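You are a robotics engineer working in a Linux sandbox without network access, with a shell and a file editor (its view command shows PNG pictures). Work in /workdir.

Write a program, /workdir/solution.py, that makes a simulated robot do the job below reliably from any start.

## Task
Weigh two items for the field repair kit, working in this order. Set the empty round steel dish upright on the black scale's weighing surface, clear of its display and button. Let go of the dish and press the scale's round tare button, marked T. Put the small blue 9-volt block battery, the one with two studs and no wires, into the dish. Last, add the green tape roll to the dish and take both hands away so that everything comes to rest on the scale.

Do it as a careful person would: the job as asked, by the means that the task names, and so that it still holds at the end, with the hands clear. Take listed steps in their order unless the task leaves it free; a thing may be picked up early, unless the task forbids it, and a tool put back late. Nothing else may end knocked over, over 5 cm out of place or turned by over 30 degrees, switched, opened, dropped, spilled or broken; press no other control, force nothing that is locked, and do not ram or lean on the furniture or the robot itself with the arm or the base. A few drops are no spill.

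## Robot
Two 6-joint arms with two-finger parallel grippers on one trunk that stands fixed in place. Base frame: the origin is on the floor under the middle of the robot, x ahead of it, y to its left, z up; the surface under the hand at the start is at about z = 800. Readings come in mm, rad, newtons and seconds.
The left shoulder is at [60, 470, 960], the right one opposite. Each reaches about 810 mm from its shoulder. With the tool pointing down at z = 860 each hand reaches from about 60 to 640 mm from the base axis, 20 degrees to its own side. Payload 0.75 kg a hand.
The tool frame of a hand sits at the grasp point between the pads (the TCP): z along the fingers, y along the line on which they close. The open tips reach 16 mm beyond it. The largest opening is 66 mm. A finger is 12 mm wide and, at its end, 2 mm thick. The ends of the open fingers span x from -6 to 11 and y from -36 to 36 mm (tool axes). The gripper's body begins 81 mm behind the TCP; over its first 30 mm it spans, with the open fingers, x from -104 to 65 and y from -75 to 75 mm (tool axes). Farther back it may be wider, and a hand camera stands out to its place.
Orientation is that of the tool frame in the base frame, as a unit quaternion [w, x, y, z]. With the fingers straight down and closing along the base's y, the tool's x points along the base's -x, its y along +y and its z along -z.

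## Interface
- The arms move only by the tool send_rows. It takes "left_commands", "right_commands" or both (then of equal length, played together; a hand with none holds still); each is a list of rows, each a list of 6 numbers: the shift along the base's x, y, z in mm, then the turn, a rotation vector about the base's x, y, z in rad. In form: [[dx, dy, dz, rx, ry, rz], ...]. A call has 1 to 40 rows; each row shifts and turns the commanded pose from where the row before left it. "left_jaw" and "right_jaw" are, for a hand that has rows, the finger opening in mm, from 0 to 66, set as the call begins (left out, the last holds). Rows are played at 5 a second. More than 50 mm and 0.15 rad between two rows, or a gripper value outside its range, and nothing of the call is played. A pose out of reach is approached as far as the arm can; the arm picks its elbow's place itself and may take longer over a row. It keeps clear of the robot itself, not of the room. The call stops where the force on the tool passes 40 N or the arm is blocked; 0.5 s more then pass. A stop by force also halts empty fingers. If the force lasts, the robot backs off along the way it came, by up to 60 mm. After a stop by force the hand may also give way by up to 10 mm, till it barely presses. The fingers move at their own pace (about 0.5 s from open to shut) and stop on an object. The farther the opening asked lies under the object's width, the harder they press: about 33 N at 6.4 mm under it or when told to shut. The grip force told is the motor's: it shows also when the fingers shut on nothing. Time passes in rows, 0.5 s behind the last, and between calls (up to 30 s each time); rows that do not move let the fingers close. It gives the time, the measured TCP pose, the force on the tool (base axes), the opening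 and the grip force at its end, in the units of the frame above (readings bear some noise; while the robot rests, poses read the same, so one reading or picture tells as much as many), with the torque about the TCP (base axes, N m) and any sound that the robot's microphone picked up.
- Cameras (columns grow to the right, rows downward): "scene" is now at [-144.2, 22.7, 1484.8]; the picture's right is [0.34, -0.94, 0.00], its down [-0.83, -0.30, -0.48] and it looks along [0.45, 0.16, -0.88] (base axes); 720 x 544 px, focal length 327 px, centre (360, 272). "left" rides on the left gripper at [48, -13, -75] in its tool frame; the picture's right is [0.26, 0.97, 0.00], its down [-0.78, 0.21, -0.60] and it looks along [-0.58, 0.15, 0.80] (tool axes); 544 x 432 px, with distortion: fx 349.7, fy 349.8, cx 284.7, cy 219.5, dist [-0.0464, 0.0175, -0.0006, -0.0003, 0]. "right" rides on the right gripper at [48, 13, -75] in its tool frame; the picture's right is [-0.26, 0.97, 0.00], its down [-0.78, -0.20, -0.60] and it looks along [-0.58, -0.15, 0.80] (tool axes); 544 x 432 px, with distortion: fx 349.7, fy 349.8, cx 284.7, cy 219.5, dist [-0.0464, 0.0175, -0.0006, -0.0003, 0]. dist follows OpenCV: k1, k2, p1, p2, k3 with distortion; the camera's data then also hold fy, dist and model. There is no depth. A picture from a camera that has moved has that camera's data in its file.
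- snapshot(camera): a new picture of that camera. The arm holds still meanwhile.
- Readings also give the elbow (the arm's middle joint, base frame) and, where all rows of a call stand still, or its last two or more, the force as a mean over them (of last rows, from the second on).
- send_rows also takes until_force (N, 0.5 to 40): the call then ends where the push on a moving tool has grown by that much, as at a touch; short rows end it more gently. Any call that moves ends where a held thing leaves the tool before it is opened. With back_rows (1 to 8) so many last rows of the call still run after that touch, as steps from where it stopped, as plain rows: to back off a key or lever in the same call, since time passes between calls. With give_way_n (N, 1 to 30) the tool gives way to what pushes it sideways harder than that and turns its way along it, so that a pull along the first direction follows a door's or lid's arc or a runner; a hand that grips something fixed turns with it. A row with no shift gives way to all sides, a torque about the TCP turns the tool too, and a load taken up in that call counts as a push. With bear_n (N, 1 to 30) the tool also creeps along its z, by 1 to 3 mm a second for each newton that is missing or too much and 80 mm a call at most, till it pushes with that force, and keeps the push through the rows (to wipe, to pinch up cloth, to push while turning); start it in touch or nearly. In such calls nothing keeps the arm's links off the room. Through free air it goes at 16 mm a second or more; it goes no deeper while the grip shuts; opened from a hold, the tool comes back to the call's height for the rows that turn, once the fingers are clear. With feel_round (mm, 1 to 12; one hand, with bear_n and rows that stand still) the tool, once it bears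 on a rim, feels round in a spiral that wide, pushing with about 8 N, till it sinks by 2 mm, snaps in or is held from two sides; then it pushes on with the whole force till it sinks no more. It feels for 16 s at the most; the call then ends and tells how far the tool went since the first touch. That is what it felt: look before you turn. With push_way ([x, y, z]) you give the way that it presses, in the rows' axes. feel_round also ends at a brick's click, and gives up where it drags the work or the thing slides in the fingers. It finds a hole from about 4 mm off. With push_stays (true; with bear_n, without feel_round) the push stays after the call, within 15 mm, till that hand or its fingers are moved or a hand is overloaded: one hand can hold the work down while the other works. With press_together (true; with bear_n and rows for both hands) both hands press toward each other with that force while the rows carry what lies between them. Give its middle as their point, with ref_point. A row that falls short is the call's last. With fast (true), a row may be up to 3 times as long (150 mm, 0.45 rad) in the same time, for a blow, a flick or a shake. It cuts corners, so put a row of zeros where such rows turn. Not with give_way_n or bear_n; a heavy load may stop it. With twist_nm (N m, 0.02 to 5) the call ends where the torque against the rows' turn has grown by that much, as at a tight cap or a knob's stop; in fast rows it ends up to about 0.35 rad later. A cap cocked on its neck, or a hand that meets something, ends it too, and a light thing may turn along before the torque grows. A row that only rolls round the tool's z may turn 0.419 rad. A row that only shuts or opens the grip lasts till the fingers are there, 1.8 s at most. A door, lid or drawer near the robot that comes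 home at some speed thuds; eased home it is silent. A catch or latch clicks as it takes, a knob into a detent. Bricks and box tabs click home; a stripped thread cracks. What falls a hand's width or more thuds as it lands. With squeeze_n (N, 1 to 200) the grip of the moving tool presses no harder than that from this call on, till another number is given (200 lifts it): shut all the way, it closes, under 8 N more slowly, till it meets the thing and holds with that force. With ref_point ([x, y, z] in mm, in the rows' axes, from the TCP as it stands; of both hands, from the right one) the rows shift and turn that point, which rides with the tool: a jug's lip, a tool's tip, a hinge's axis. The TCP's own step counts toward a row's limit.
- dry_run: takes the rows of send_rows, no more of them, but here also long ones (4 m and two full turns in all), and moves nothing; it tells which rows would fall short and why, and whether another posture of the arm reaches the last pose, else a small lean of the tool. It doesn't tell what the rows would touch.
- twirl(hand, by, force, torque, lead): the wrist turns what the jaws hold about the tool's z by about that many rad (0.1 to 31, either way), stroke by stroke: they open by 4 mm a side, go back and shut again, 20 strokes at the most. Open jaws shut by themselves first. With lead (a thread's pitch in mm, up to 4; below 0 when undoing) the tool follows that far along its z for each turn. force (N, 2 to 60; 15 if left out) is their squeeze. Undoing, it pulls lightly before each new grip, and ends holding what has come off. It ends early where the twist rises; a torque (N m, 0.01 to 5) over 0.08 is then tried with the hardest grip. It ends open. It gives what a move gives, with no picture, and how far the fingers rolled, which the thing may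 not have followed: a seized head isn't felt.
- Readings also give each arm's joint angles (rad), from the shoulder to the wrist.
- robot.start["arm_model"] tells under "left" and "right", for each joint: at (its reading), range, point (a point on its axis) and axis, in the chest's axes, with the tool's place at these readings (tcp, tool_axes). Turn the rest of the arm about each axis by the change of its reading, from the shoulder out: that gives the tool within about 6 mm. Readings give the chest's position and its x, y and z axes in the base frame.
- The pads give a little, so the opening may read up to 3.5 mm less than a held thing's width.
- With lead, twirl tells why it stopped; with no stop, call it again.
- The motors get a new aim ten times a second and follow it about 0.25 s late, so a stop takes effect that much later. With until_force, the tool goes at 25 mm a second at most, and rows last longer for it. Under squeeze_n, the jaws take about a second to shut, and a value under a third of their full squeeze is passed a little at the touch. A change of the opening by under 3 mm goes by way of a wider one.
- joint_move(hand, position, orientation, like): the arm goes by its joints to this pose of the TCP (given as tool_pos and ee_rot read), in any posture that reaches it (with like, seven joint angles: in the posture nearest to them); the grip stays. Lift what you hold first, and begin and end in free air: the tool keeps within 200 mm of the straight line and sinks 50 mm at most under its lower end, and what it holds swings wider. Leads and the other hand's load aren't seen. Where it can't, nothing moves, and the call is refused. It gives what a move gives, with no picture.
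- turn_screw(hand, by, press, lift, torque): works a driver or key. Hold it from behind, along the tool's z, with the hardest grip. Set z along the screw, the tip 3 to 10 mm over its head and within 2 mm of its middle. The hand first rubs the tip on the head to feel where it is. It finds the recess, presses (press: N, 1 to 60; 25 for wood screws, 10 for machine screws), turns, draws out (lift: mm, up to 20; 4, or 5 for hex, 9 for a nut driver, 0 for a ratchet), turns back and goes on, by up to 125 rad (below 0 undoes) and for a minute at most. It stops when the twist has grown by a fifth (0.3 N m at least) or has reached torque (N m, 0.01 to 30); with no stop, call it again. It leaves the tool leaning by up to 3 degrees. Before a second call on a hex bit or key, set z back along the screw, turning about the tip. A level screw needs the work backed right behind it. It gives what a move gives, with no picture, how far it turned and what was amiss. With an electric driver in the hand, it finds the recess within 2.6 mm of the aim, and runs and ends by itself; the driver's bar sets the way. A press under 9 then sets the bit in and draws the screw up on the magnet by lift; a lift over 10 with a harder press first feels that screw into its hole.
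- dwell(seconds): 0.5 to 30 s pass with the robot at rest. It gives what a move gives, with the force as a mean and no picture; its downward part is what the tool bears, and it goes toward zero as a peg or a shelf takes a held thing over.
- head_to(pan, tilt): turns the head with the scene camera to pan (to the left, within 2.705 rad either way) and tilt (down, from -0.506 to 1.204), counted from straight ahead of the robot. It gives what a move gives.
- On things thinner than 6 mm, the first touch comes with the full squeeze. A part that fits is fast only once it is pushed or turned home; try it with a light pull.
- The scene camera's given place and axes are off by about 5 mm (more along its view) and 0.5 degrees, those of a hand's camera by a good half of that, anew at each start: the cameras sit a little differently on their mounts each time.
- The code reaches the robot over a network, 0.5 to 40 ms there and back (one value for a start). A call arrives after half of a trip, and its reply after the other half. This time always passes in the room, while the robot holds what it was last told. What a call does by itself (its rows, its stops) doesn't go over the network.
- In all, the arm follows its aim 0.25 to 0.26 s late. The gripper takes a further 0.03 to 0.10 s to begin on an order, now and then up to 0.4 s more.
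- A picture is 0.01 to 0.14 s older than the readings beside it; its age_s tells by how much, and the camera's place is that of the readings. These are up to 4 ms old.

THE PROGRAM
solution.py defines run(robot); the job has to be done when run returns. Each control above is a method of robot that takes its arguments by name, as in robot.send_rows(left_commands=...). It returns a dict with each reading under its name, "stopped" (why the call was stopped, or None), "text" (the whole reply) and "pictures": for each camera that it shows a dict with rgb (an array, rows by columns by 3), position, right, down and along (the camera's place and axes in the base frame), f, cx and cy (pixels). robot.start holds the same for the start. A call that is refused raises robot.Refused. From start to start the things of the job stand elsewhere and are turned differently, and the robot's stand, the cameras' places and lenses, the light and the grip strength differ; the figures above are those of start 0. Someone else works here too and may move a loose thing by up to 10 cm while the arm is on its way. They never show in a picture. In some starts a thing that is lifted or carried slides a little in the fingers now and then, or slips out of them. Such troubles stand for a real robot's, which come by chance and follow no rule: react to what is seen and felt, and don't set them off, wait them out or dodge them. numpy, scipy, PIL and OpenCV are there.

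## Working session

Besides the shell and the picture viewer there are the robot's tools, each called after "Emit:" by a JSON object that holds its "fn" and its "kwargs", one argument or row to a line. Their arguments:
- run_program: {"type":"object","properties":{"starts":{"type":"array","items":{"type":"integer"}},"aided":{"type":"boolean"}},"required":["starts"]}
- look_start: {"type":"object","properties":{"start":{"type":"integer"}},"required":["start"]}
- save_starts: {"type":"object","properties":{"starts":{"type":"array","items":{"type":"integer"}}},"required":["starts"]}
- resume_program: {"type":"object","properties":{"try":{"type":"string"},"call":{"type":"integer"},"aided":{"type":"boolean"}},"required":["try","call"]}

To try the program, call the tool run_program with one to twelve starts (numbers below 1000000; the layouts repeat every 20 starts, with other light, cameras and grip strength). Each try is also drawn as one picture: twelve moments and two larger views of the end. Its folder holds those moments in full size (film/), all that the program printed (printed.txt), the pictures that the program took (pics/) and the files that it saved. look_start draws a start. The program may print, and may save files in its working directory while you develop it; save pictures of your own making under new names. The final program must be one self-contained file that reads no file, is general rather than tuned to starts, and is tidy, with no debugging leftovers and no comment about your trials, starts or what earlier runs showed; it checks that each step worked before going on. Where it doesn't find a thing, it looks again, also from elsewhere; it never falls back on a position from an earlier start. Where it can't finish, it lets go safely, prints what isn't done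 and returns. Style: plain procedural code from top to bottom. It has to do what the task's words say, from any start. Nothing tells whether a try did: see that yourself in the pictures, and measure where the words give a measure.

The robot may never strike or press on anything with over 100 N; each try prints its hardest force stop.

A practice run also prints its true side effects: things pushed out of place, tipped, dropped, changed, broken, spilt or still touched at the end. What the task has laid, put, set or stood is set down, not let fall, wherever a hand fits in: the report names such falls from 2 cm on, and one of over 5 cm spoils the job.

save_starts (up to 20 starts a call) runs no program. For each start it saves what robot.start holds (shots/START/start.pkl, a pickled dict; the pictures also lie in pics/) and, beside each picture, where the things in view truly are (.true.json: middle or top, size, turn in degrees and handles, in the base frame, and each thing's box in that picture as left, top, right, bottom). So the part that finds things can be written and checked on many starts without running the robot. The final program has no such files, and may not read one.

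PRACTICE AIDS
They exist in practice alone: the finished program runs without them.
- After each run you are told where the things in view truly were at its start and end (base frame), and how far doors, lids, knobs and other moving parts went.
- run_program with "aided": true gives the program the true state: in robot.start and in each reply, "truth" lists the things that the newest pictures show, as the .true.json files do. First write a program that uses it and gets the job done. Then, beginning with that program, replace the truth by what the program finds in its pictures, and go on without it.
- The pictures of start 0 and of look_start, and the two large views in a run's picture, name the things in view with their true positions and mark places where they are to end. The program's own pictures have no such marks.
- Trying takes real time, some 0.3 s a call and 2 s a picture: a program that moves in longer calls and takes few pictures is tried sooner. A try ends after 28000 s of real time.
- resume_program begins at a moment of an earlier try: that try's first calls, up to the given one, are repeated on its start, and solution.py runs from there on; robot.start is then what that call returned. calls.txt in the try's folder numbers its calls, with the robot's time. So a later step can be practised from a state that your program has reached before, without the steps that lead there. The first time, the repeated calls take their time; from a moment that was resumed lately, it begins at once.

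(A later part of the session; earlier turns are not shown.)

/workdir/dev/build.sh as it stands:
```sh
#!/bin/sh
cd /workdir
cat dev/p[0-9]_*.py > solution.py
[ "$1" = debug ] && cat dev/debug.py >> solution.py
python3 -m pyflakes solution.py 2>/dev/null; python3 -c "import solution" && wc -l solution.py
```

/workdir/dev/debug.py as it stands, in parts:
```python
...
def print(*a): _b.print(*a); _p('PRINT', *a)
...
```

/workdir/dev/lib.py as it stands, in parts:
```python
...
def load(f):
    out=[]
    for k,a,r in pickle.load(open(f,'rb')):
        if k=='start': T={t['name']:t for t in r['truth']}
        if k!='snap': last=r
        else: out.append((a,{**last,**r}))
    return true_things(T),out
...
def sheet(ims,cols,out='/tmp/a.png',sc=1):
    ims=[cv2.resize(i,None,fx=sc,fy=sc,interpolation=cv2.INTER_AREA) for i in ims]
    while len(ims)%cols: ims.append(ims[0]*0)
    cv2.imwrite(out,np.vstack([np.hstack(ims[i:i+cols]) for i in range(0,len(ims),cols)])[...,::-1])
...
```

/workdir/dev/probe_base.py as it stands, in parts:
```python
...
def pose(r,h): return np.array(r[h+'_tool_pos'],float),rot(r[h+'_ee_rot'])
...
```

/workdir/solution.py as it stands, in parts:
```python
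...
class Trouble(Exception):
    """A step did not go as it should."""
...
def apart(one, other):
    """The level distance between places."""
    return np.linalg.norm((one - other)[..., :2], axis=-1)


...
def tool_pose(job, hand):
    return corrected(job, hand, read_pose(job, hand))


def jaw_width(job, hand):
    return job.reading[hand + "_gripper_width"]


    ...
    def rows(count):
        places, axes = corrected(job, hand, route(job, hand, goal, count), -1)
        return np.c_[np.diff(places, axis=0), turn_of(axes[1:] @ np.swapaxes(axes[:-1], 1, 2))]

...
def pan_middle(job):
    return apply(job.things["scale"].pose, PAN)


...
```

```bash
cd /workdir; ls runs | tail -5; wc -l solution.py; cp solution.py dev/old/solution_012.py; sed -n 1,200p dev/p7_job.py | sed -n 38,110p
```

```text
011_start18
011_start19
012_start120
012_start127
012_start133
1106 solution.py
    centring = axes[:, 1] * (axes[:, 1] @ (grasp[0] - place))
    arm.held, arm.hold = kind, chain(inverse(arm.origin), (place + centring, axes))
    move(job, hand, raised(grasp, CLEARANCE), pace=8)


def clear_height(job, hand, path):
    """The least height of the tool at which the hand and its load clear all things along a path."""
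    arm, thing = job.arms[hand], job.things[job.arms[hand].held]
    points = np.vstack([apply(inverse(arm.hold), np.vstack(faces(thing))), gripper(hand, jaw_width(job, hand))])
    cloud = swept((path[0] * [1, 1, 0], path[1]), points).reshape(-1, 3)
    clearance = CLEARANCE + 0.08 * thing.half[0]
    height = BENCH + clearance - cloud[:, 2].min()
    while room(cloud + height * UP, others(job, thing.kind)) < clearance:
        height += 2
    return height


def carry(job, hand, spot):
    """Bring a held thing to above a spot, just high enough to clear what lies on the way."""
    places, axes = route(job, hand, chain(spot, job.arms[hand].hold), 24)
    height = places[0, 2]
    for leg in [slice(0, 13), slice(12, 25)] if apart(places[0], places[-1]) > 260 else [slice(0, 25)]:
        path = places[leg], axes[leg]
        rise(job, hand, clear_height(job, hand, path), slack=5)
        check_hold(job, hand)
        height = max(height, clear_height(job, hand, path))
        rise(job, hand, height, slack=5)
        move(job, hand, at_height((path[0][-1], path[1][-1]), height), slack=5)


def let_go(job, hand):
    """Lower a held thing till it rests, and open the fingers."""
    arm = job.arms[hand]
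    for count in range(12):
        height = tool_pose(job, hand)[0][2]
        send(job, hand, [[0.0] * 6] * 8, bear_n=3, push_way=[0, 0, -1])
        if count and tool_pose(job, hand)[0][2] > height - 2:
            break
    arm.held = None
    set_jaw(job, hand, arm.grip.after)
    rise(job, hand, TRAVEL)


def put(job, hand, spot):
    """Carry a held thing to a spot and set it down there."""
    arm = job.arms[hand]
    carry(job, hand, spot)
    view = check_hold(job, hand)
    if in_dish(job, arm.held):
        check_dish(job, view)
    goal = chain(spot, arm.hold)
    move(job, hand, at_height(goal, tool_pose(job, hand)[0][2]), slack=2.5)
    move(job, hand, raised(goal, 10), slack=3.5, pace=8)
    let_go(job, hand)


def bring(job, kind):
    """Take a thing to its place, or to a place on the way from which the other hand goes on."""
    way = feasible(choose_way(job, kind), kind)
    hand, arm = way.hand, job.arms[way.hand]
    if job.checked != hand:
        view_scale(job, hand)
    pick(job, kind, way)
    job.unloaded = False
    cost, spot = cheapest(job, hand, kind, arm.hold, arm.grip.after, way.find_spots(job, kind))
    if cost == np.inf:
        raise Trouble(f"there is no room for the {kind}")
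    put(job, hand, spot)


def press_tare(job):
    """Press the button with the shut fingertips, a little harder each time."""
    hand, button = job.checked, apply(job.things["scale"].pose, BUTTON)
```

```bash
cd /workdir; cat > dev/drop.py <<'E'


# ================= drop test
_rng = np.random.default_rng()
_PLAN = {k: (_rng.integers(0, n), _rng.uniform(0.1, 1.0)) for k, n in (('dish', 1), ('battery', 2), ('tape', 2)) if _rng.random() < 0.7}
_send = send
def send(job, hand, rows, **options):
    k = job.arms[hand].held
    if k in _PLAN and not options and np.linalg.norm(np.sum(rows, 0)[:2]) > 90:
        skip, f = _PLAN[k]
        if skip and apart(tool_pose(job, hand)[0] + np.sum(rows, 0)[:3], pan_middle(job)) > 90:
            return _send(job, hand, rows)
        del _PLAN[k]
        _send(job, hand, rows[:max(1, round(f * len(rows)))])
        p = job.things[k].pose[0]
        _send(job, hand, [[0.0] * 6] * 4, **{hand + '_jaw': jaw_width(job, hand) + 14})
        _send(job, hand, [[0.0, 0.0, 8.0, 0, 0, 0]] * 3)
        _send(job, hand, [[0.0] * 6] * 4, **{hand + '_jaw': 0.0})
        raise Trouble(f'TEST DROP {k} at {p.round()}')
    return _send(job, hand, rows, **options)
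E
dev/build.sh debug; cat dev/drop.py >> solution.py; python3 -c "import solution"
```

```text
1188 solution.py
```

Emit:
{"fn": "run_program", "kwargs": {
  "starts": [0,3,5,6,13,19],
  "aided": true
}}

```text
start 0: the program ran to its end; ended at 215 s after 126 calls; force stops 0; side effects: block battery was dropped, not set down; block battery was let fall 7 cm into its place; picture: runs/013_start0/film.png
truly, at the start (base frame, mm): parts dish middle [390.0, 131.0, 821.0], turned 83.0 degrees; parts scale pan top [398.0, -100.0, 818.0], turned -90.0 degrees; parts scale tare button middle [294.0, -155.0, 819.0], slid to -0.0 (shut 0.0, open 2.0); block battery middle [377.0, 374.0, 824.0], turned 22.0 degrees; insulating tape middle [388.0, 293.0, 809.0], turned 179.0 degrees; parts scale middle [380.0, -100.0, 809.0], turned -90.0 degrees; red battery plug middle [658.0, -9.0, 846.0], turned 162.0 degrees; black shrink sleeve middle [645.0, 530.0, 802.0], turned 10.0 degrees; black pack lead middle [674.0, 47.0, 851.0]; red pack lead middle [675.0, 47.0, 852.0]; purple battery pack middle [669.0, 54.0, 843.0], turned -88.0 degrees; red encoder power wire middle [738.0, 303.0, 814.0]; clear balance plug middle [666.0, 126.0, 848.0], turned -151.0 degrees; black encoder power wire middle [741.0, 308.0, 812.0]; motor phase socket middle [748.0, 295.0, 822.0], turned 118.0 degrees; axle carrier middle [676.0, 57.0, 823.0], turned -89.0 degrees
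truly, at the end (base frame, mm): parts dish middle [395.0, -101.0, 839.0], turned 127.0 degrees; parts scale pan top [398.0, -100.0, 818.0], turned -90.0 degrees; parts scale tare button middle [294.0, -155.0, 819.0], slid to -0.0 (shut 0.0, open 2.0); block battery middle [398.0, 250.0, 809.0], turned -73.0 degrees; insulating tape middle [387.0, 295.0, 809.0], turned 177.0 degrees; M3 screw middle [565.0, 536.0, 803.0], turned -160.0 degrees; bare spare frame middle [585.0, -554.0, 801.0], turned -70.0 degrees; M3 screw middle [599.0, 559.0, 803.0], turned -50.0 degrees; bare spare frame middle [584.0, -680.0, 801.0], turned -20.0 degrees; flux brush middle [580.0, 650.0, 805.0], turned -10.0 degrees; purple pasted board middle [565.0, 765.0, 806.0], turned -98.0 degrees; black shrink sleeve middle [645.0, 530.0, 802.0], turned 10.0 degrees; red shrink sleeve middle [670.0, 570.0, 802.0], turned -25.0 degrees
truly, parts that move: parts scale tare button slides from 0 (shut) to 2 (open) mm: -0 at the start, -0 to 2 on the way, -0 at the end
Trying again, as TEST DROP battery at [352. 250. 879.].
Trying again, as there is no way to grasp the battery and put it down.
Trying again, as there is no way to grasp the battery and put it down.
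Trying again, as there is no way to grasp the battery and put it down.
Trying again, as there is no way to grasp the battery and put it down.
Trying again, as there is no way to grasp the battery and put it down.
Trying again, as there is no way to grasp the battery and put it down.
Trying again, as there is no way to grasp the battery and put it down.
Not done: put the battery into the dish; add the tape roll
END calls 126 cpu 53

start 3: the program ran to its end; ended at 377 s after 244 calls; force stops 0; side effects: none; picture: runs/013_start3/film.png
truly, at the start (base frame, mm): parts dish middle [405.0, 147.0, 821.0], turned 74.0 degrees; parts scale pan top [398.0, -50.0, 818.0], turned -90.0 degrees; parts scale tare button middle [294.0, -105.0, 819.0], slid to -0.0 (shut 0.0, open 2.0); block battery middle [325.0, 417.0, 824.0], turned 27.0 degrees; insulating tape middle [409.0, 370.0, 809.0], turned 105.0 degrees; parts scale middle [380.0, -50.0, 809.0], turned -90.0 degrees; black shrink sleeve middle [645.0, 580.0, 802.0], turned 10.0 degrees; red battery plug middle [658.0, 41.0, 846.0], turned 162.0 degrees; clear balance plug middle [666.0, 176.0, 848.0], turned -151.0 degrees; flux brush middle [580.0, 700.0, 805.0], turned -10.0 degrees; black pack lead middle [674.0, 97.0, 851.0]; purple battery pack middle [669.0, 104.0, 843.0], turned -88.0 degrees; red pack lead middle [675.0, 97.0, 852.0]; black sleeved pack cable middle [654.0, 137.0, 834.0]; red encoder power wire middle [738.0, 353.0, 814.0]; red shrink sleeve middle [670.0, 620.0, 802.0], turned -25.0 degrees
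truly, at the end (base frame, mm): parts dish middle [403.0, -45.0, 839.0], turned 112.0 degrees; parts scale pan top [398.0, -50.0, 818.0], turned -90.0 degrees; block battery middle [388.0, -13.0, 856.0], turned -61.0 degrees; insulating tape middle [415.0, -69.0, 841.0], turned 25.0 degrees; bare spare frame middle [585.0, -504.0, 801.0], turned -70.0 degrees; bare spare frame middle [584.0, -630.0, 801.0], turned -20.0 degrees; flux brush middle [580.0, 700.0, 805.0], turned -10.0 degrees; purple pasted board middle [565.0, 815.0, 806.0], turned -98.0 degrees
truly, parts that move: parts scale tare button slides from 0 (shut) to 2 (open) mm: -0 at the start, -0 to 2 on the way, -0 at the end
Trying again, as the dish is not where it was.
Trying again, as TEST DROP dish at [404. 146. 880.].
Trying again, as TEST DROP battery at [357. 241. 851.].
END calls 244 cpu 73

start 5: the program ran to its end; ended at 514 s after 355 calls; force stops 0; side effects: none; picture: runs/013_start5/film.png
truly, at the start (base frame, mm): parts dish middle [351.0, 44.0, 821.0], turned -15.0 degrees; parts scale pan top [398.0, -150.0, 818.0], turned -90.0 degrees; parts scale tare button middle [294.0, -205.0, 819.0], slid to -0.0 (shut 0.0, open 2.0); block battery middle [354.0, 343.0, 824.0], turned 56.0 degrees; insulating tape middle [435.0, 253.0, 809.0], turned -72.0 degrees; parts scale middle [380.0, -150.0, 809.0], turned -90.0 degrees; red battery plug middle [658.0, -59.0, 846.0], turned 162.0 degrees; black pack lead middle [674.0, -2.0, 851.0]; red pack lead middle [675.0, -2.0, 852.0]; purple battery pack middle [669.0, 5.0, 843.0], turned -88.0 degrees; black sleeved pack cable middle [654.0, 38.0, 834.0]; LED strip offcut middle [644.0, 38.0, 804.0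]; axle carrier middle [676.0, 7.0, 823.0], turned -89.0 degrees; red balance lead middle [671.0, 50.0, 845.0]; sleeved voltage regulator middle [695.0, 5.0, 840.0], turned -90.0 degrees; clear balance plug middle [666.0, 76.0, 848.0], turned -151.0 degrees
truly, at the end (base frame, mm): parts dish middle [396.0, -142.0, 839.0], turned -67.0 degrees; parts scale pan top [398.0, -150.0, 818.0], turned -90.0 degrees; parts scale tare button middle [294.0, -205.0, 819.0], slid to -0.0 (shut 0.0, open 2.0); block battery middle [309.0, 3.0, 809.0], turned 32.0 degrees; insulating tape middle [435.0, 253.0, 809.0], turned -72.0 degrees; bare spare frame middle [585.0, -604.0, 801.0], turned -70.0 degrees; flux brush middle [579.0, 600.0, 805.0], turned -10.0 degrees; purple pasted board middle [565.0, 715.0, 806.0], turned -98.0 degrees; bare spare frame middle [584.0, -730.0, 801.0], turned -20.0 degrees; blue heat-proof board middle [575.0, 780.0, 802.0], turned -90.0 degrees
truly, parts that move: parts scale tare button slides from 0 (shut) to 2 (open) mm: -0 at the start, -0 to 2 on the way, -0 at the end
Trying again, as the dish is not where it was.
Trying again, as the dish is not in the fingers.
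Trying again, as TEST DROP dish at [416.  55. 870.].
Trying again, as TEST DROP battery at [331. 249. 857.].
Trying again, as the right arm is held up.
Trying again, as the right arm is held up.
Trying again, as the right arm is held up.
Trying again, as the right arm is held up.
Trying again, as the right arm is held up.
Trying again, as the right arm is held up.
Not done: put the battery into the dish; add the tape roll
END calls 355 cpu 101

start 6: the program ran to its end; ended at 456 s after 279 calls; force stops 0; side effects: none; picture: runs/013_start6/film.png
truly, at the start (base frame, mm): parts dish middle [428.0, 184.0, 821.0], turned 93.0 degrees; parts scale pan top [448.0, -50.0, 818.0], turned -90.0 degrees; parts scale tare button middle [344.0, -105.0, 819.0], slid to -0.0 (shut 0.0, open 2.0); block battery middle [314.0, 186.0, 824.0], turned -1.0 degrees; insulating tape middle [488.0, 409.0, 809.0], turned -59.0 degrees; parts scale middle [430.0, -50.0, 809.0], turned -90.0 degrees; red battery plug middle [708.0, 41.0, 846.0], turned 162.0 degrees; black pack lead middle [724.0, 97.0, 851.0]; red pack lead middle [725.0, 97.0, 852.0]; purple battery pack middle [719.0, 104.0, 843.0], turned -88.0 degrees; LED strip offcut middle [694.0, 138.0, 804.0]; axle carrier middle [726.0, 107.0, 823.0], turned -89.0 degrees; clear balance plug middle [716.0, 176.0, 848.0], turned -151.0 degrees; sleeved voltage regulator middle [745.0, 105.0, 840.0], turned -90.0 degrees
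truly, at the end (base frame, mm): parts dish middle [446.0, -55.0, 839.0], turned 121.0 degrees; parts scale pan top [448.0, -50.0, 818.0], turned -90.0 degrees; parts scale tare button middle [344.0, -105.0, 819.0], slid to -0.0 (shut 0.0, open 2.0); block battery middle [426.0, -21.0, 856.0], turned -61.0 degrees; insulating tape middle [471.0, 223.0, 831.0], turned 107.0 degrees; bare spare frame middle [635.0, -504.0, 801.0], turned -70.0 degrees; bare spare frame middle [634.0, -630.0, 801.0], turned -20.0 degrees; flux brush middle [630.0, 700.0, 805.0], turned -10.0 degrees
truly, parts that move: parts scale tare button slides from 0 (shut) to 2 (open) mm: -0 at the start, -0 to 2 on the way, -0 at the end
Trying again, as TEST DROP dish at [459.  15. 882.].
Trying again, as the tape is not where it was.
Trying again, as TEST DROP tape at [416.  46. 916.].
Trying again, as the tape is not where it was.
Trying again, as the tape is not where it was.
Trying again, as the tape is not where it was.
Trying again, as the tape is not where it was.
Trying again, as the tape is not where it was.
Not done: add the tape roll
END calls 279 cpu 98

start 13: the program ran to its end; ended at 465 s after 326 calls; force stops 0; side effects: none; picture: runs/013_start13/film.png
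truly, at the start (base frame, mm): parts dish middle [302.0, -7.0, 821.0], turned -158.0 degrees; parts scale pan top [398.0, -200.0, 818.0], turned -90.0 degrees; parts scale tare button middle [294.0, -255.0, 819.0], slid to -0.0 (shut 0.0, open 2.0); block battery middle [251.0, 293.0, 824.0], turned 142.0 degrees; insulating tape middle [459.0, 85.0, 809.0], turned -69.0 degrees; parts scale middle [380.0, -200.0, 809.0], turned -90.0 degrees; clear balance plug middle [666.0, 26.0, 848.0], turned -151.0 degrees; black sleeved pack cable middle [654.0, -12.0, 834.0]; red balance lead middle [671.0, 0.0, 845.0]; LED strip offcut middle [644.0, -12.0, 804.0]; purple battery pack middle [669.0, -45.0, 843.0], turned -88.0 degrees; black pack lead middle [674.0, -52.0, 851.0]; red pack lead middle [675.0, -52.0, 852.0]; axle carrier middle [676.0, -43.0, 823.0], turned -89.0 degrees; red battery plug middle [658.0, -109.0, 846.0], turned 162.0 degrees; sleeved voltage regulator middle [695.0, -45.0, 840.0], turned -90.0 degrees
truly, at the end (base frame, mm): parts dish middle [396.0, -205.0, 839.0], turned 166.0 degrees; parts scale pan top [397.0, -206.0, 818.0], turned -87.0 degrees; parts scale tare button middle [296.0, -267.0, 819.0], slid to -0.0 (shut 0.0, open 2.0); block battery middle [373.0, -224.0, 841.0], turned -59.0 degrees; insulating tape middle [459.0, 85.0, 809.0], turned -69.0 degrees; purple pasted board middle [565.0, 665.0, 806.0], turned -98.0 degrees; bare spare frame middle [585.0, -654.0, 801.0], turned -70.0 degrees; flux brush middle [579.0, 550.0, 805.0], turned -10.0 degrees; blue heat-proof board middle [575.0, 730.0, 802.0], turned -90.0 degrees; sponge middle [300.0, 900.0, 816.0]; green power board middle [575.0, 770.0, 809.0],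 turned -84.0 degrees; bare spare frame middle [584.0, -780.0, 801.0], turned -20.0 degrees; parts scale middle [379.0, -207.0, 809.0], turned -87.0 degrees; yellow spare pack middle [670.0, -515.0, 808.0], turned 0.0 degrees; flux remover spray middle [400.0, 970.0, 912.0], turned -70.0 degrees; blue spare pack middle [670.0, -445.0, 808.0], turned 0.0 degrees
truly, parts that move: parts scale tare button slides from 0 (shut) to 2 (open) mm: -0 at the start, -0 to 2 on the way, -0 at the end
Trying again, as TEST DROP dish at [347. -69. 874.].
Trying again, as TEST DROP battery at [ 327. -118.  919.].
Trying again, as the right arm is held up.
Trying again, as the right arm is held up.
Trying again, as the right arm is held up.
Trying again, as the right arm is held up.
Trying again, as the right arm is held up.
Not done: put the battery into the dish; add the tape roll
END calls 326 cpu 113

start 19: the program ran to its end; ended at 395 s after 275 calls; force stops 0; side effects: none; picture: runs/013_start19/film.png
truly, at the start (base frame, mm): parts dish middle [494.0, 98.0, 821.0], turned -100.0 degrees; parts scale pan top [448.0, -100.0, 818.0], turned -90.0 degrees; parts scale tare button middle [344.0, -155.0, 819.0], slid to -0.0 (shut 0.0, open 2.0); block battery middle [361.0, 158.0, 824.0], turned 60.0 degrees; insulating tape middle [425.0, 251.0, 809.0], turned 131.0 degrees; parts scale middle [430.0, -100.0, 809.0], turned -90.0 degrees; clear balance plug middle [716.0, 126.0, 848.0], turned -151.0 degrees; black sleeved pack cable middle [704.0, 88.0, 834.0]
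truly, at the end (base frame, mm): parts dish middle [445.0, -104.0, 839.0], turned -161.0 degrees; parts scale pan top [448.0, -100.0, 818.0], turned -90.0 degrees; block battery middle [457.0, -73.0, 856.0], turned 62.0 degrees; insulating tape middle [429.0, -125.0, 841.0], turned 163.0 degrees; bare spare frame middle [635.0, -554.0, 801.0], turned -70.0 degrees; flux brush middle [629.0, 650.0, 805.0], turned -10.0 degrees; bare spare frame middle [634.0, -680.0, 801.0], turned -20.0 degrees; purple pasted board middle [615.0, 765.0, 806.0], turned -98.0 degrees
truly, parts that move: parts scale tare button slides from 0 (shut) to 2 (open) mm: -0 at the start, -0 to 2 on the way, -0 at the end
Trying again, as TEST DROP battery at [362.  16. 908.].
Trying again, as the tape is not where it was.
END calls 275 cpu 75
```

```bash
cd /workdir; python3 dev/brief.py 013 | cut -c1-420; echo; grep -n "" runs/013_start5/debug.txt | grep -B16 'not in the fingers' | cut -c1-170; grep -n "" runs/013_start5/debug.txt | grep -m1 -B22 'held up' | cut -c1-200
```

```text
013_start0 diL 3 T 1 baL> [TEST DROP battery at [352. 250. 879.].] 1 [there is no way to grasp the battery and put it down.] 1 [there is no way to grasp the battery and put it down.] 1 [there is no way to grasp the battery and put it down.] 1 [there is no way to grasp the battery and put it down.] 1 [there is no way to grasp the battery and put it down.] 1 [there is no way to grasp the battery and put it down.] 1 [th
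013_start13 diR [TEST DROP dish at [347. -69. 874.].] diR 3 diR 3 T 1 baL> 1 baR [TEST DROP battery at [ 327. -118.  919.].] 1 baR [the right arm is held up.] 1 baR 2 baR [the right arm is held up.] 2 baR [the right arm is held up.] 2 baR [the right arm is held up.] 2 baR [the right arm is held up.] [Not done: put the battery into the dish; add the tape roll] | sc0.97@18 di0.74@3 ba0.55@38 F30
013_start19 diL 3 T 1 baL> 1 baR [TEST DROP battery at [362.  16. 908.].] 1 baR 2 taL> [the tape is not where it was.] 2 taL> 2 taR 2 | sc0.98@17 di0.62@3 ba0.59@31 ta0.08@28 F33
013_start3 diL [the dish is not where it was.] diL [TEST DROP dish at [404. 146. 880.].] diL 3 T 1 baL [TEST DROP battery at [357. 241. 851.].] 1 baL 2 taL> 2 taR 2 | sc0.99@11 di0.04@3 ba0.73@39 ta0.75@40 F31
013_start5 diR [the dish is not where it was.] diR [the dish is not in the fingers.] ~0/-15 ~0/-15 diR [TEST DROP dish at [416.  55. 870.].] diR 3 T 1 baL> [TEST DROP battery at [331. 249. 857.].] 1 baL> ~-6/-5 1 baR [the right arm is held up.] 1 baR [the right arm is held up.] 1 baR [the right arm is held up.] 1 baR [the right arm is held up.] 1 baR [the right arm is held up.] 1 baR [the right arm is held up.] [Not 
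013_start6 diL [TEST DROP dish at [459.  15. 882.].] diR 3 T 1 baL 2 taL> [the tape is not where it was.] 2 taL> 2 taR [TEST DROP tape at [416.  46. 916.].] 2 taL> [the tape is not where it was.] 2 taL> [the tape is not where it was.] 2 taL> [the tape is not where it was.] 2 taL> [the tape is not where it was.] 2 taL> [the tape is not where it was.] [Not done: add the tape roll] | sc0.96@7 di0.65@10 ba0.70@50 ta0.00@

66:   arm shift [-3.2  3.  -0.9] twist [-2.4  1.1  2. ] mount [ 44.6  14.7 -75.3] 1.00
67:  #41 t70.0 r n1 d[ 1.2  0.6 -2.6] got[ 0.9 -0.1  0.4] p[368.4, 38.9, 872.5] F[2.8, 5.4, -4.3] w39.8 g0.0   
68:  #42 t70.7 r n1 d[ 0.3  0.7 -3. ] got[1.8 2.7 1.8] p[370.2, 41.6, 874.3] F[7.7, 12.7, -2.8] w39.8 g0.2   
69:  #43 t71.5 r n1 d[-1.5 -2.  -4.8] got[-0.3 -1.4 -2.4] p[369.9, 40.2, 871.9] F[9.0, 14.3, -0.6] w39.8 g0.1   
70:  #44 t72.2 r n1 d[-1.2 -0.6 -2.4] got[-1.1 -1.5 -0.4] p[368.8, 38.7, 871.5] F[-0.5, -0.9, -4.3] w39.8 g0.1   
71:  #45 t73.4 r n3 d[ -0.1   0.9 -26.8] got[ 0.9  3.2 -8.8] p[369.7, 41.9, 862.7] F[2.0, 3.3, 5.0] w39.8 g0.1   
72:  #46 t74.3 r n2 d[ -1.   -2.3 -18. ] got[ -1.7  -2.6 -19.4] p[368.0, 39.3, 843.3] F[-6.9, -12.7, 1.2] w39.8 g0.1   
73:  #47 t75.1 r n1 d[ 0.7  0.3 -4.6] got[-0.2 -0.7 -4.6] p[367.8, 38.6, 838.7] F[-5.9, -10.2, 2.9] w39.8 g0.1   
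74:  #48 t76.6 r n4 d[0. 0. 0.] got[0.9 2.2 0.9] p[368.7, 40.8, 839.6] F[2.5, 2.7, 5.6] w2.3 g32.7 {'right_jaw': 0.0}  
75:  #49 t77.8 r n3 d[-0.  -1.2 21.1] got[-2.6 -3.5  0.9] p[366.1, 37.3, 840.5] F[0.3, 2.2, -5.9] w2.3 g33.2   
76:  #50 t79.0 r n3 d[ 2.6  2.3 20.2] got[-0.3 -1.2  8.4] p[365.8, 36.1, 848.9] F[-1.2, -1.5, -9.1] w2.2 g33.0   
77:  #51 t79.9 r n2 d[ 2.9  3.5 11.8] got[3.9 4.1 8.6] p[369.7, 40.2, 857.5] F[10.1, 17.5, -7.5] w2.2 g33.0   
78:PUT right .
79:CARRY right .
80:  #52 t80.9 r n2 d[ 0.   0.  27.7] got[ 1.5  2.3 30.5] p[371.2, 42.5, 888.0] F[0.7, 1.2, -7.8] w9.7 g0.4   
81:CHECK_HOLD right
82:PRINT Trying again, as the dish is not in the fingers.
365:GLYPHS 1
366:STEP battery t 330.5
367:BRING battery
368:CHOOSE_WAY battery
369:WAY battery right final_spots c3.1 lean6 [ 407. -103.  844.]
370:PICK battery .
371:  #231 t335.8 r n15 d[  57.7  115.3 -110.7] got[  57.6  117.1 -112. ] p[307.9, -33.9, 932.2] F[-9.3, -14.2, -3.4] w66.0 g0.2   
372:LOOK right battery
373:SEE 31 #232 right battery p[301.9  16.1 808.6] d[ 3.   6.3 -0. ] r[ 0.  -0.   0.7] half[22.5 13.1  8.6] s0.83 q0.90 v1.00 true [309.0, 3.0, 809.0] tilt 90 err[-7.1 13.1 -0.4]
374:   arm shift [-1.4  5.   6.3] twist [-1.8  2.1  1.9] mount [ 44.6  14.7 -75.3] 1.00
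375:  #233 t338.1 r n2 d[ -4.1  44.1 -54.7] got[ -2.2  38.9 -55.7] p[305.7, 5.0, 876.5] F[-8.6, -14.8, 1.0] w66.0 g0.0   
376:  #234 t339.6 r n4 d[0. 0. 0.] got[ 0.1  1.6 -0.6] p[305.8, 6.6, 875.9] F[-6.4, -11.2, 1.2] w57.9 g0.1 {'right_jaw': 58.2}  
377:  #235 t340.4 r n1 d[ -2.    3.6 -33.4] got[ -0.6   4.  -27.5] p[305.2, 10.6, 848.4] F[1.7, 1.9, 4.4] w57.9 g0.0   
378:  #236 t341.1 r n1 d[-1.4 -0.4 -5.9] got[-4.   0.1 -9. ] p[301.2, 10.7, 839.4] F[-7.5, -12.5, 1.3] w57.9 g0.0   
379:  #237 t341.9 r n1 d[ 2.6 -0.5  3.1] got[1.  0.3 0.6] p[302.2, 11.0, 840.0] F[-9.6, -14.7, 0.6] w57.9 g0.1   
380:LOOK right battery
381:SEE 32 #238 right battery p[302.4  18.1 808.6] d[0.5 2.  0. ] r[-0.   0.   0.1] half[22.5 13.1  8.6] s0.69 q0.76 v1.00 true [309.0, 3.0, 809.0] tilt 90 err[-6.6 15.1 -0.4]
382:   arm shift [-1.4  5.   6.3] twist [-1.8  2.1  1.9] mount [ 44.6  14.7 -75.3] 1.00
383:  #239 t342.9 r n1 d[ 2.1  1.3 -2.5] got[ 1.2  0.  -1.4] p[303.4, 11.0, 838.6] F[-7.8, -12.2, 2.0] w57.9 g0.0   
384:  #240 t343.8 r n2 d[  0.9   1.3 -16.6] got[  1.4   2.1 -16.1] p[304.8, 13.1, 822.5] F[-6.4, -11.3, 3.8] w57.9 g0.0   
385:  #241 t344.6 r n1 d[-0.5 -0.8 -6.5] got[ 0.8  1.4 -0.8] p[305.6, 14.5, 821.7] F[-0.3, -2.7, 10.7] w58.5 g2.4   
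386:  #242 t345.4 r n1 d[-1.3 -2.2 -5.7] got[ 0.5 -0.1  0. ] p[306.1, 14.4, 821.7] F[3.4, 3.4, 18.4] w59.0 g3.5   
387:PRINT Trying again, as the right arm is held up.
```

```bash
cd /workdir; grep -n "" runs/013_start13/debug.txt | grep -m1 -B18 'held up' | cut -c1-200;  grep -n "" runs/013_start0/debug.txt | grep -m1 -B10 'no way' | cut -c1-200; grep -n "" runs/013_start13/debug.txt | grep 'scene' | cut -c1-150 | head -8; grep -n "" runs/013_start6/debug.txt | grep 'scene' | cut -c1-150 | tail -3
```

```text
314:LOOK right battery
315:SEE 27 #193 right battery p[381.1 -94.8 808.6] d[-3.2 -0.7  0. ] r[ 0.   0.  -5.6] half[22.5 13.1  8.6] s0.77 q0.97 v1.00 true [380.0, -91.0, 809.0] tilt 90 err[ 1.1 -3.8 -0.4]
316:   arm shift [-3.2  7.5  4.2] twist [-1.7 -3.8 -0.1] mount [ 51.4  12.3 -77.4] 1.00
317:  #194 t276.1 r n2 d[ 10.4  -7.6 -57.4] got[ 11.6  -5.  -53.1] p[389.2, -94.6, 883.9] F[3.1, 5.2, 6.2] w65.7 g0.1   
318:  #195 t277.4 r n4 d[0. 0. 0.] got[-0.6 -0.8 -4.1] p[388.6, -95.4, 879.8] F[4.4, 6.7, 3.7] w58.0 g0.2 {'right_jaw': 58.2}  
319:  #196 t278.1 r n1 d[ -0.6  -1.8 -35.2] got[ -0.8  -1.5 -30.9] p[387.8, -96.9, 848.9] F[2.1, 4.3, 5.3] w58.0 g0.1   
320:  #197 t278.9 r n1 d[ 0.2 -0.3 -4.3] got[-0.6 -1.3 -7.4] p[387.2, -98.2, 841.5] F[-12.1, -13.6, 1.5] w58.0 g0.1   
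321:LOOK right battery
322:SEE 28 #198 right battery p[380.1 -92.8 808.6] d[-1.  2.  0.] r[-0.  0. -1.] half[22.5 13.1  8.6] s0.81 q0.71 v1.00 true [380.0, -91.0, 809.0] tilt 90 err[ 0.1 -1.8 -0.4]
323:   arm shift [-3.2  7.5  4.2] twist [-1.7 -3.8 -0.1] mount [ 51.4  12.3 -77.4] 1.00
324:  #199 t279.8 r n1 d[-0.2  3.  -1.9] got[ 0.  -0.1 -3.1] p[387.2, -98.3, 838.4] F[-15.1, -17.9, 1.1] w58.0 g0.0   
325:  #200 t280.5 r n1 d[-0.2  3.1  1.2] got[0.4 3.  0.6] p[387.6, -95.3, 839.0] F[-15.6, -18.6, 1.4] w58.0 g0.0   
326:  #201 t281.5 r n2 d[ -0.6   0.1 -16.1] got[  1.9   3.4 -11.9] p[389.5, -91.9, 827.1] F[3.8, 3.0, 4.3] w58.0 g0.0   
327:  #202 t282.2 r n1 d[-2.5 -3.3 -4.2] got[-3.2 -3.4 -7.3] p[386.3, -95.3, 819.8] F[9.1, 9.4, 5.9] w57.9 g0.0   
328:  #203 t283.0 r n1 d[ 0.7  0.1 -2.9] got[0.  0.1 0.1] p[386.3, -95.2, 819.9] F[-11.5, -14.2, 4.6] w57.9 g0.3   
329:  #204 t283.7 r n1 d[ 0.7 -0.  -3. ] got[0.3 0.3 0. ] p[386.6, -94.9, 819.9] F[-17.1, -18.4, 6.9] w57.7 g0.0   
330:  #205 t284.4 r n1 d[ 0.4 -0.3 -3. ] got[ 0.1  0.1 -0.1] p[386.7, -94.8, 819.8] F[-11.0, -12.0, 11.1] w57.7 g0.0   
331:  #206 t285.2 r n1 d[ 0.3 -0.4 -2.9] got[ 0.2  0.  -0.4] p[386.9, -94.8, 819.4] F[6.5, 10.0, 19.1] w57.5 g0.1   
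332:PRINT Trying again, as the right arm is held up.
145:VIEW_SCALE right
146:  #94 t142.1 r n13 d[-40.5 463.5  23.3] got[-39.5 458.8  26.7] p[256.0, -98.5, 1051.0] F[-6.5, -13.4, -8.5] w65.9 g0.0   
147:LOOK right scale
148:SEE 13 #95 right scale p[383.9 -90.5 808.1] d[ 0.5  0.3 -0.4] r[0.3 0.2 0.2] half[110.  85.   9.] s0.82 q1.00 v0.69 true [380.0, -100.0, 809.0] tilt 0 err[ 3.9  9.5 -0.9]
149:   arm shift [3.2 3.5 5.8] twist [ 1.9  1.  -4.4] mount [ 48.9  11.6 -75.7] 1.00
150:SEE 14 #95 right dish p[397.7 -91.9 842.7] d[-2.4 -0.1  4.2] r[-0.  -0.2 -0. ] half[75. 75. 21.] s0.86 q0.99 v1.00 true [395.0, -101.0, 839.0] tilt 0 err[2.7 9.1 3.7]
151:GLYPHS 1
152:STEP battery t 142.1
153:BRING battery
154:CHOOSE_WAY battery
155:PRINT Trying again, as there is no way to grasp the battery and put it down.
5:   scene sc[ 383 -202  808]e[ 3 -2 -1]s0.75 di[307  -9 821]e[ 5 -2  0]s0.83 ba[259 293 822]e[ 8  0 -2]s0.67 ta[465  83 809]e[ 6 -2  0]s0.78
59:   scene sc[ 383 -201  808]e[ 3 -1 -1]s0.66 di[346 -71 821]e[ 8 -2 -4]s0.77 ba[260 293 822]e[ 9  0 -2]s0.69 ta[465  83 809]e[ 6 -2  0]s0.79
121:   scene sc[ 382 -207  808]e[ 3 -2 -1]s0.65 di[ 391 -201  838]e[ 4 -4 -1]s0.72 ba[260 293 822]e[ 9  0 -2]s0.67 ta[465  83 809]e[ 6 -2  0]s0.79
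172:   scene sc[ 382 -207  808]e[ 3 -2 -1]s0.64 di[ 401 -207  838]e[ 5 -3 -1]s0.71 ba[262 296 822]e[11  3 -2]s0.65 ta[465  83 809]e[ 6 -2  0]s0.80
196:   scene sc[ 382 -207  808]e[ 3 -2 -1]s0.64 di[ 401 -207  838]e[ 5 -3 -1]s0.70 ba[259 294 822]e[ 8  1 -2]s0.64 ta[465  83 809]e[ 6 -2  0]s0.79
254:   scene sc[ 382 -207  808]e[ 3 -2 -1]s0.63 di[ 401 -207  838]e[ 5 -3 -1]s0.70 ba[278   7 822]e[ 5 -1 -2]s0.68 ta[465  83 809]e[ 6 -2  0]s0.78
300:   scene sc[ 382 -207  808]e[ 3 -2 -1]s0.61 di[ 401 -207  838]e[ 5 -3 -1]s0.70 ba[384 -94 809]e[ 4 -3  0]lyings0.76 ta[465  83 809]e[ 6 -2  0]s0.7
339:   scene sc[ 381 -209  808]e[ 3 -3 -1]s0.61 di[ 400 -208  838]e[ 4 -3 -1]s0.72 ba[384 -94 809]e[ 4 -3  0]lyings0.75 ta[465  83 809]e[ 6 -2  0]s0.7
428:   scene sc[442 -45 808]s0.65 di[459 -46 838]e[13  9 -1]s0.74 ba[461 -16 844]e[ 35   5 -12]lyings0.33 ta[488 231 810]e[ 17   8 -21]s0.38
455:   scene sc[442 -45 808]s0.65 di[459 -47 838]e[13  8 -1]s0.74 ba[464 -16 844]e[ 38   5 -12]lyings0.33 ta[488 231 810]e[ 17   8 -21]s0.38
482:   scene sc[442 -45 808]s0.65 di[459 -46 838]e[13  9 -1]s0.74 ba[464 -17 844]e[ 38   4 -12]lyings0.31 ta[488 231 810]e[ 17   8 -21]s0.39
```

```bash
cd /workdir; sed -n '82,100p' runs/013_start5/debug.txt | cut -c1-190; python3 - <<'E'
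import pickle
log=pickle.load(open('/workdir/runs/013_start5/log.pkl','rb'))
for c,n,a,r in log:
    if c in (52,) and n=='send_rows': print(r['text'][:1500]); print([ (t['name'],t['centre']) for t in r.get('truth',[]) if 'dish' in t['name']])
E
grep -n 'HOLD ' runs/013_start5/debug.txt | head; cat > /tmp/a.py <<'E'
exec(open('/workdir/dev/lib.py').read())
ims=[]
for run,ns in (('013_start5',[31,32]),('013_start13',[27,28,38,39]),('013_start6',[49,50])):
    for n in ns:
        ims.append(cv2.imread(glob.glob(f'/workdir/runs/{run}/see{n:03d}*')[0])[...,::-1])
sheet(ims,4,sc=.75)
E
python3 /tmp/a.py
```

```text
PRINT Trying again, as the dish is not in the fingers.
  #53 t82.0 r n3 d[0. 0. 0.] got[-0.3  0.3  2.9] p[370.9, 42.8, 890.9] F[2.0, 2.9, -7.4] w2.2 g33.3   
PUT right .
CARRY right .
CHECK_HOLD right
HOLD dish #54 slide 0 true -15 tilt 3
CHECK_HOLD right
HOLD dish #55 slide 0 true -15 tilt 3
  #56 t83.1 r n1 d[-2.9 -2.8  0. ] got[-1.7 -3.  -4.7] p[369.2, 39.8, 886.2] F[14.2, 23.8, -4.6] w2.2 g33.0   
  #57 t83.9 r n1 d[-1.2  0.2  4.7] got[-1.9  0.7  4.7] p[367.3, 40.5, 890.9] F[13.9, 21.8, -6.5] w2.2 g32.8   
  #58 t85.7 r n6 d[  0.7  -0.5 -41.6] got[ -0.6  -1.1 -21.2] p[366.7, 39.4, 869.7] F[5.0, 9.4, 0.4] w2.2 g32.9   
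  #59 t86.8 r n3 d[  1.3   0.6 -20.4] got[  1.5   0.1 -15. ] p[368.2, 39.5, 854.7] F[-11.2, -18.1, -1.3] w2.2 g33.5   
  #60 t87.6 r n1 d[-0.2  0.5 -5.4] got[ 0.5  1.6 -1.4] p[368.7, 41.1, 853.3] F[-11.6, -19.9, 1.6] w2.2 g33.3   
  #61 t88.3 r n1 d[-0.7 -1.1 -4. ] got[ 0.3  0.  -0.9] p[369.0, 41.1, 852.4] F[-1.3, -1.3, 4.1] w2.1 g33.6   
LET_GO right
  #62 t90.5 r n8 d[0. 0. 0.] got[ 0.2  0.  -1.5] p[369.2, 41.1, 850.9] F[-8.5, -14.4, 8.0] w2.2 g33.3 {'bear_n': 3, 'push_way': [0, 0, -1]}  
  #63 t92.6 r n8 d[0. 0. 0.] got[0.1 0.1 0.1] p[369.3, 41.2, 851.0] F[-7.2, -11.1, 4.8] w2.2 g33.2 {'bear_n': 3, 'push_way': [0, 0, -1]}  
  #64 t94.2 r n4 d[0. 0. 0.] got[-0.3 -0.6 -2.4] p[369.0, 40.6, 848.6] F[-9.7, -16.4, 1.2] w40.2 g0.0 {'right_jaw': 40.0}  
  #65 t95.1 r n2 d[ 0.   0.  67.3] got[ 0.1 -1.  39.9] p[369.1, 39.6, 888.5] F[0.8, 2.1, -5.4] w40.2 g0.2   
time_s: 80.9
left_tool_pos: [297.7, 561.1, 1033.8]
left_ee_rot: [-0.001, -0.181, 0.984, -0.006]
left_force: [-0.1, -1.2, 0.1]
left_torque: [0.01, 0.01, 0.05]
left_gripper_width: 66.0
left_grip_force: 0.0
left_joint angles: [-0.375, -0.337, 0.0, 2.007, 0.012, 1.478, -0.014]
left_elbow: [21.7, 453.2, 1263.3]
right_tool_pos: [371.2, 42.5, 888.0]
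right_ee_rot: [-0.155, 0.902, -0.401, 0.041]
right_force: [0.7, 1.2, -7.8]
right_torque: [0.22, -0.19, 0.0]
right_gripper_width: 9.7
right_grip_force: 0.4
right_joint angles: [1.04, 0.73, 0.0, 1.063, -0.054, 1.03, -1.244]
right_elbow: [184.4, -260.1, 1144.9]
right joints allow a turn about the tool's z of: [4.189, -1.745]
chest position: [0.1, 0.0, 959.9]
chest axes: [[1.0, 0.0, 0.0], [0.0, 1.0, 0.0], [0.0, 0.0, 1.0]]
head pan, tilt: [0.202, 0.948]
[('parts dish', [419.0, 81.0, 835.0])]
81:CHECK_HOLD right
86:CHECK_HOLD right
87:HOLD dish #54 slide 0 true -15 tilt 3
88:CHECK_HOLD right
89:HOLD dish #55 slide 0 true -15 tilt 3
148:CHECK_HOLD right
149:HOLD dish #96 slide 0 true -2 tilt 3
201:CHECK_HOLD right
202:HOLD dish #130 slide 0 true -2 tilt 2
205:CHECK_HOLD right
```

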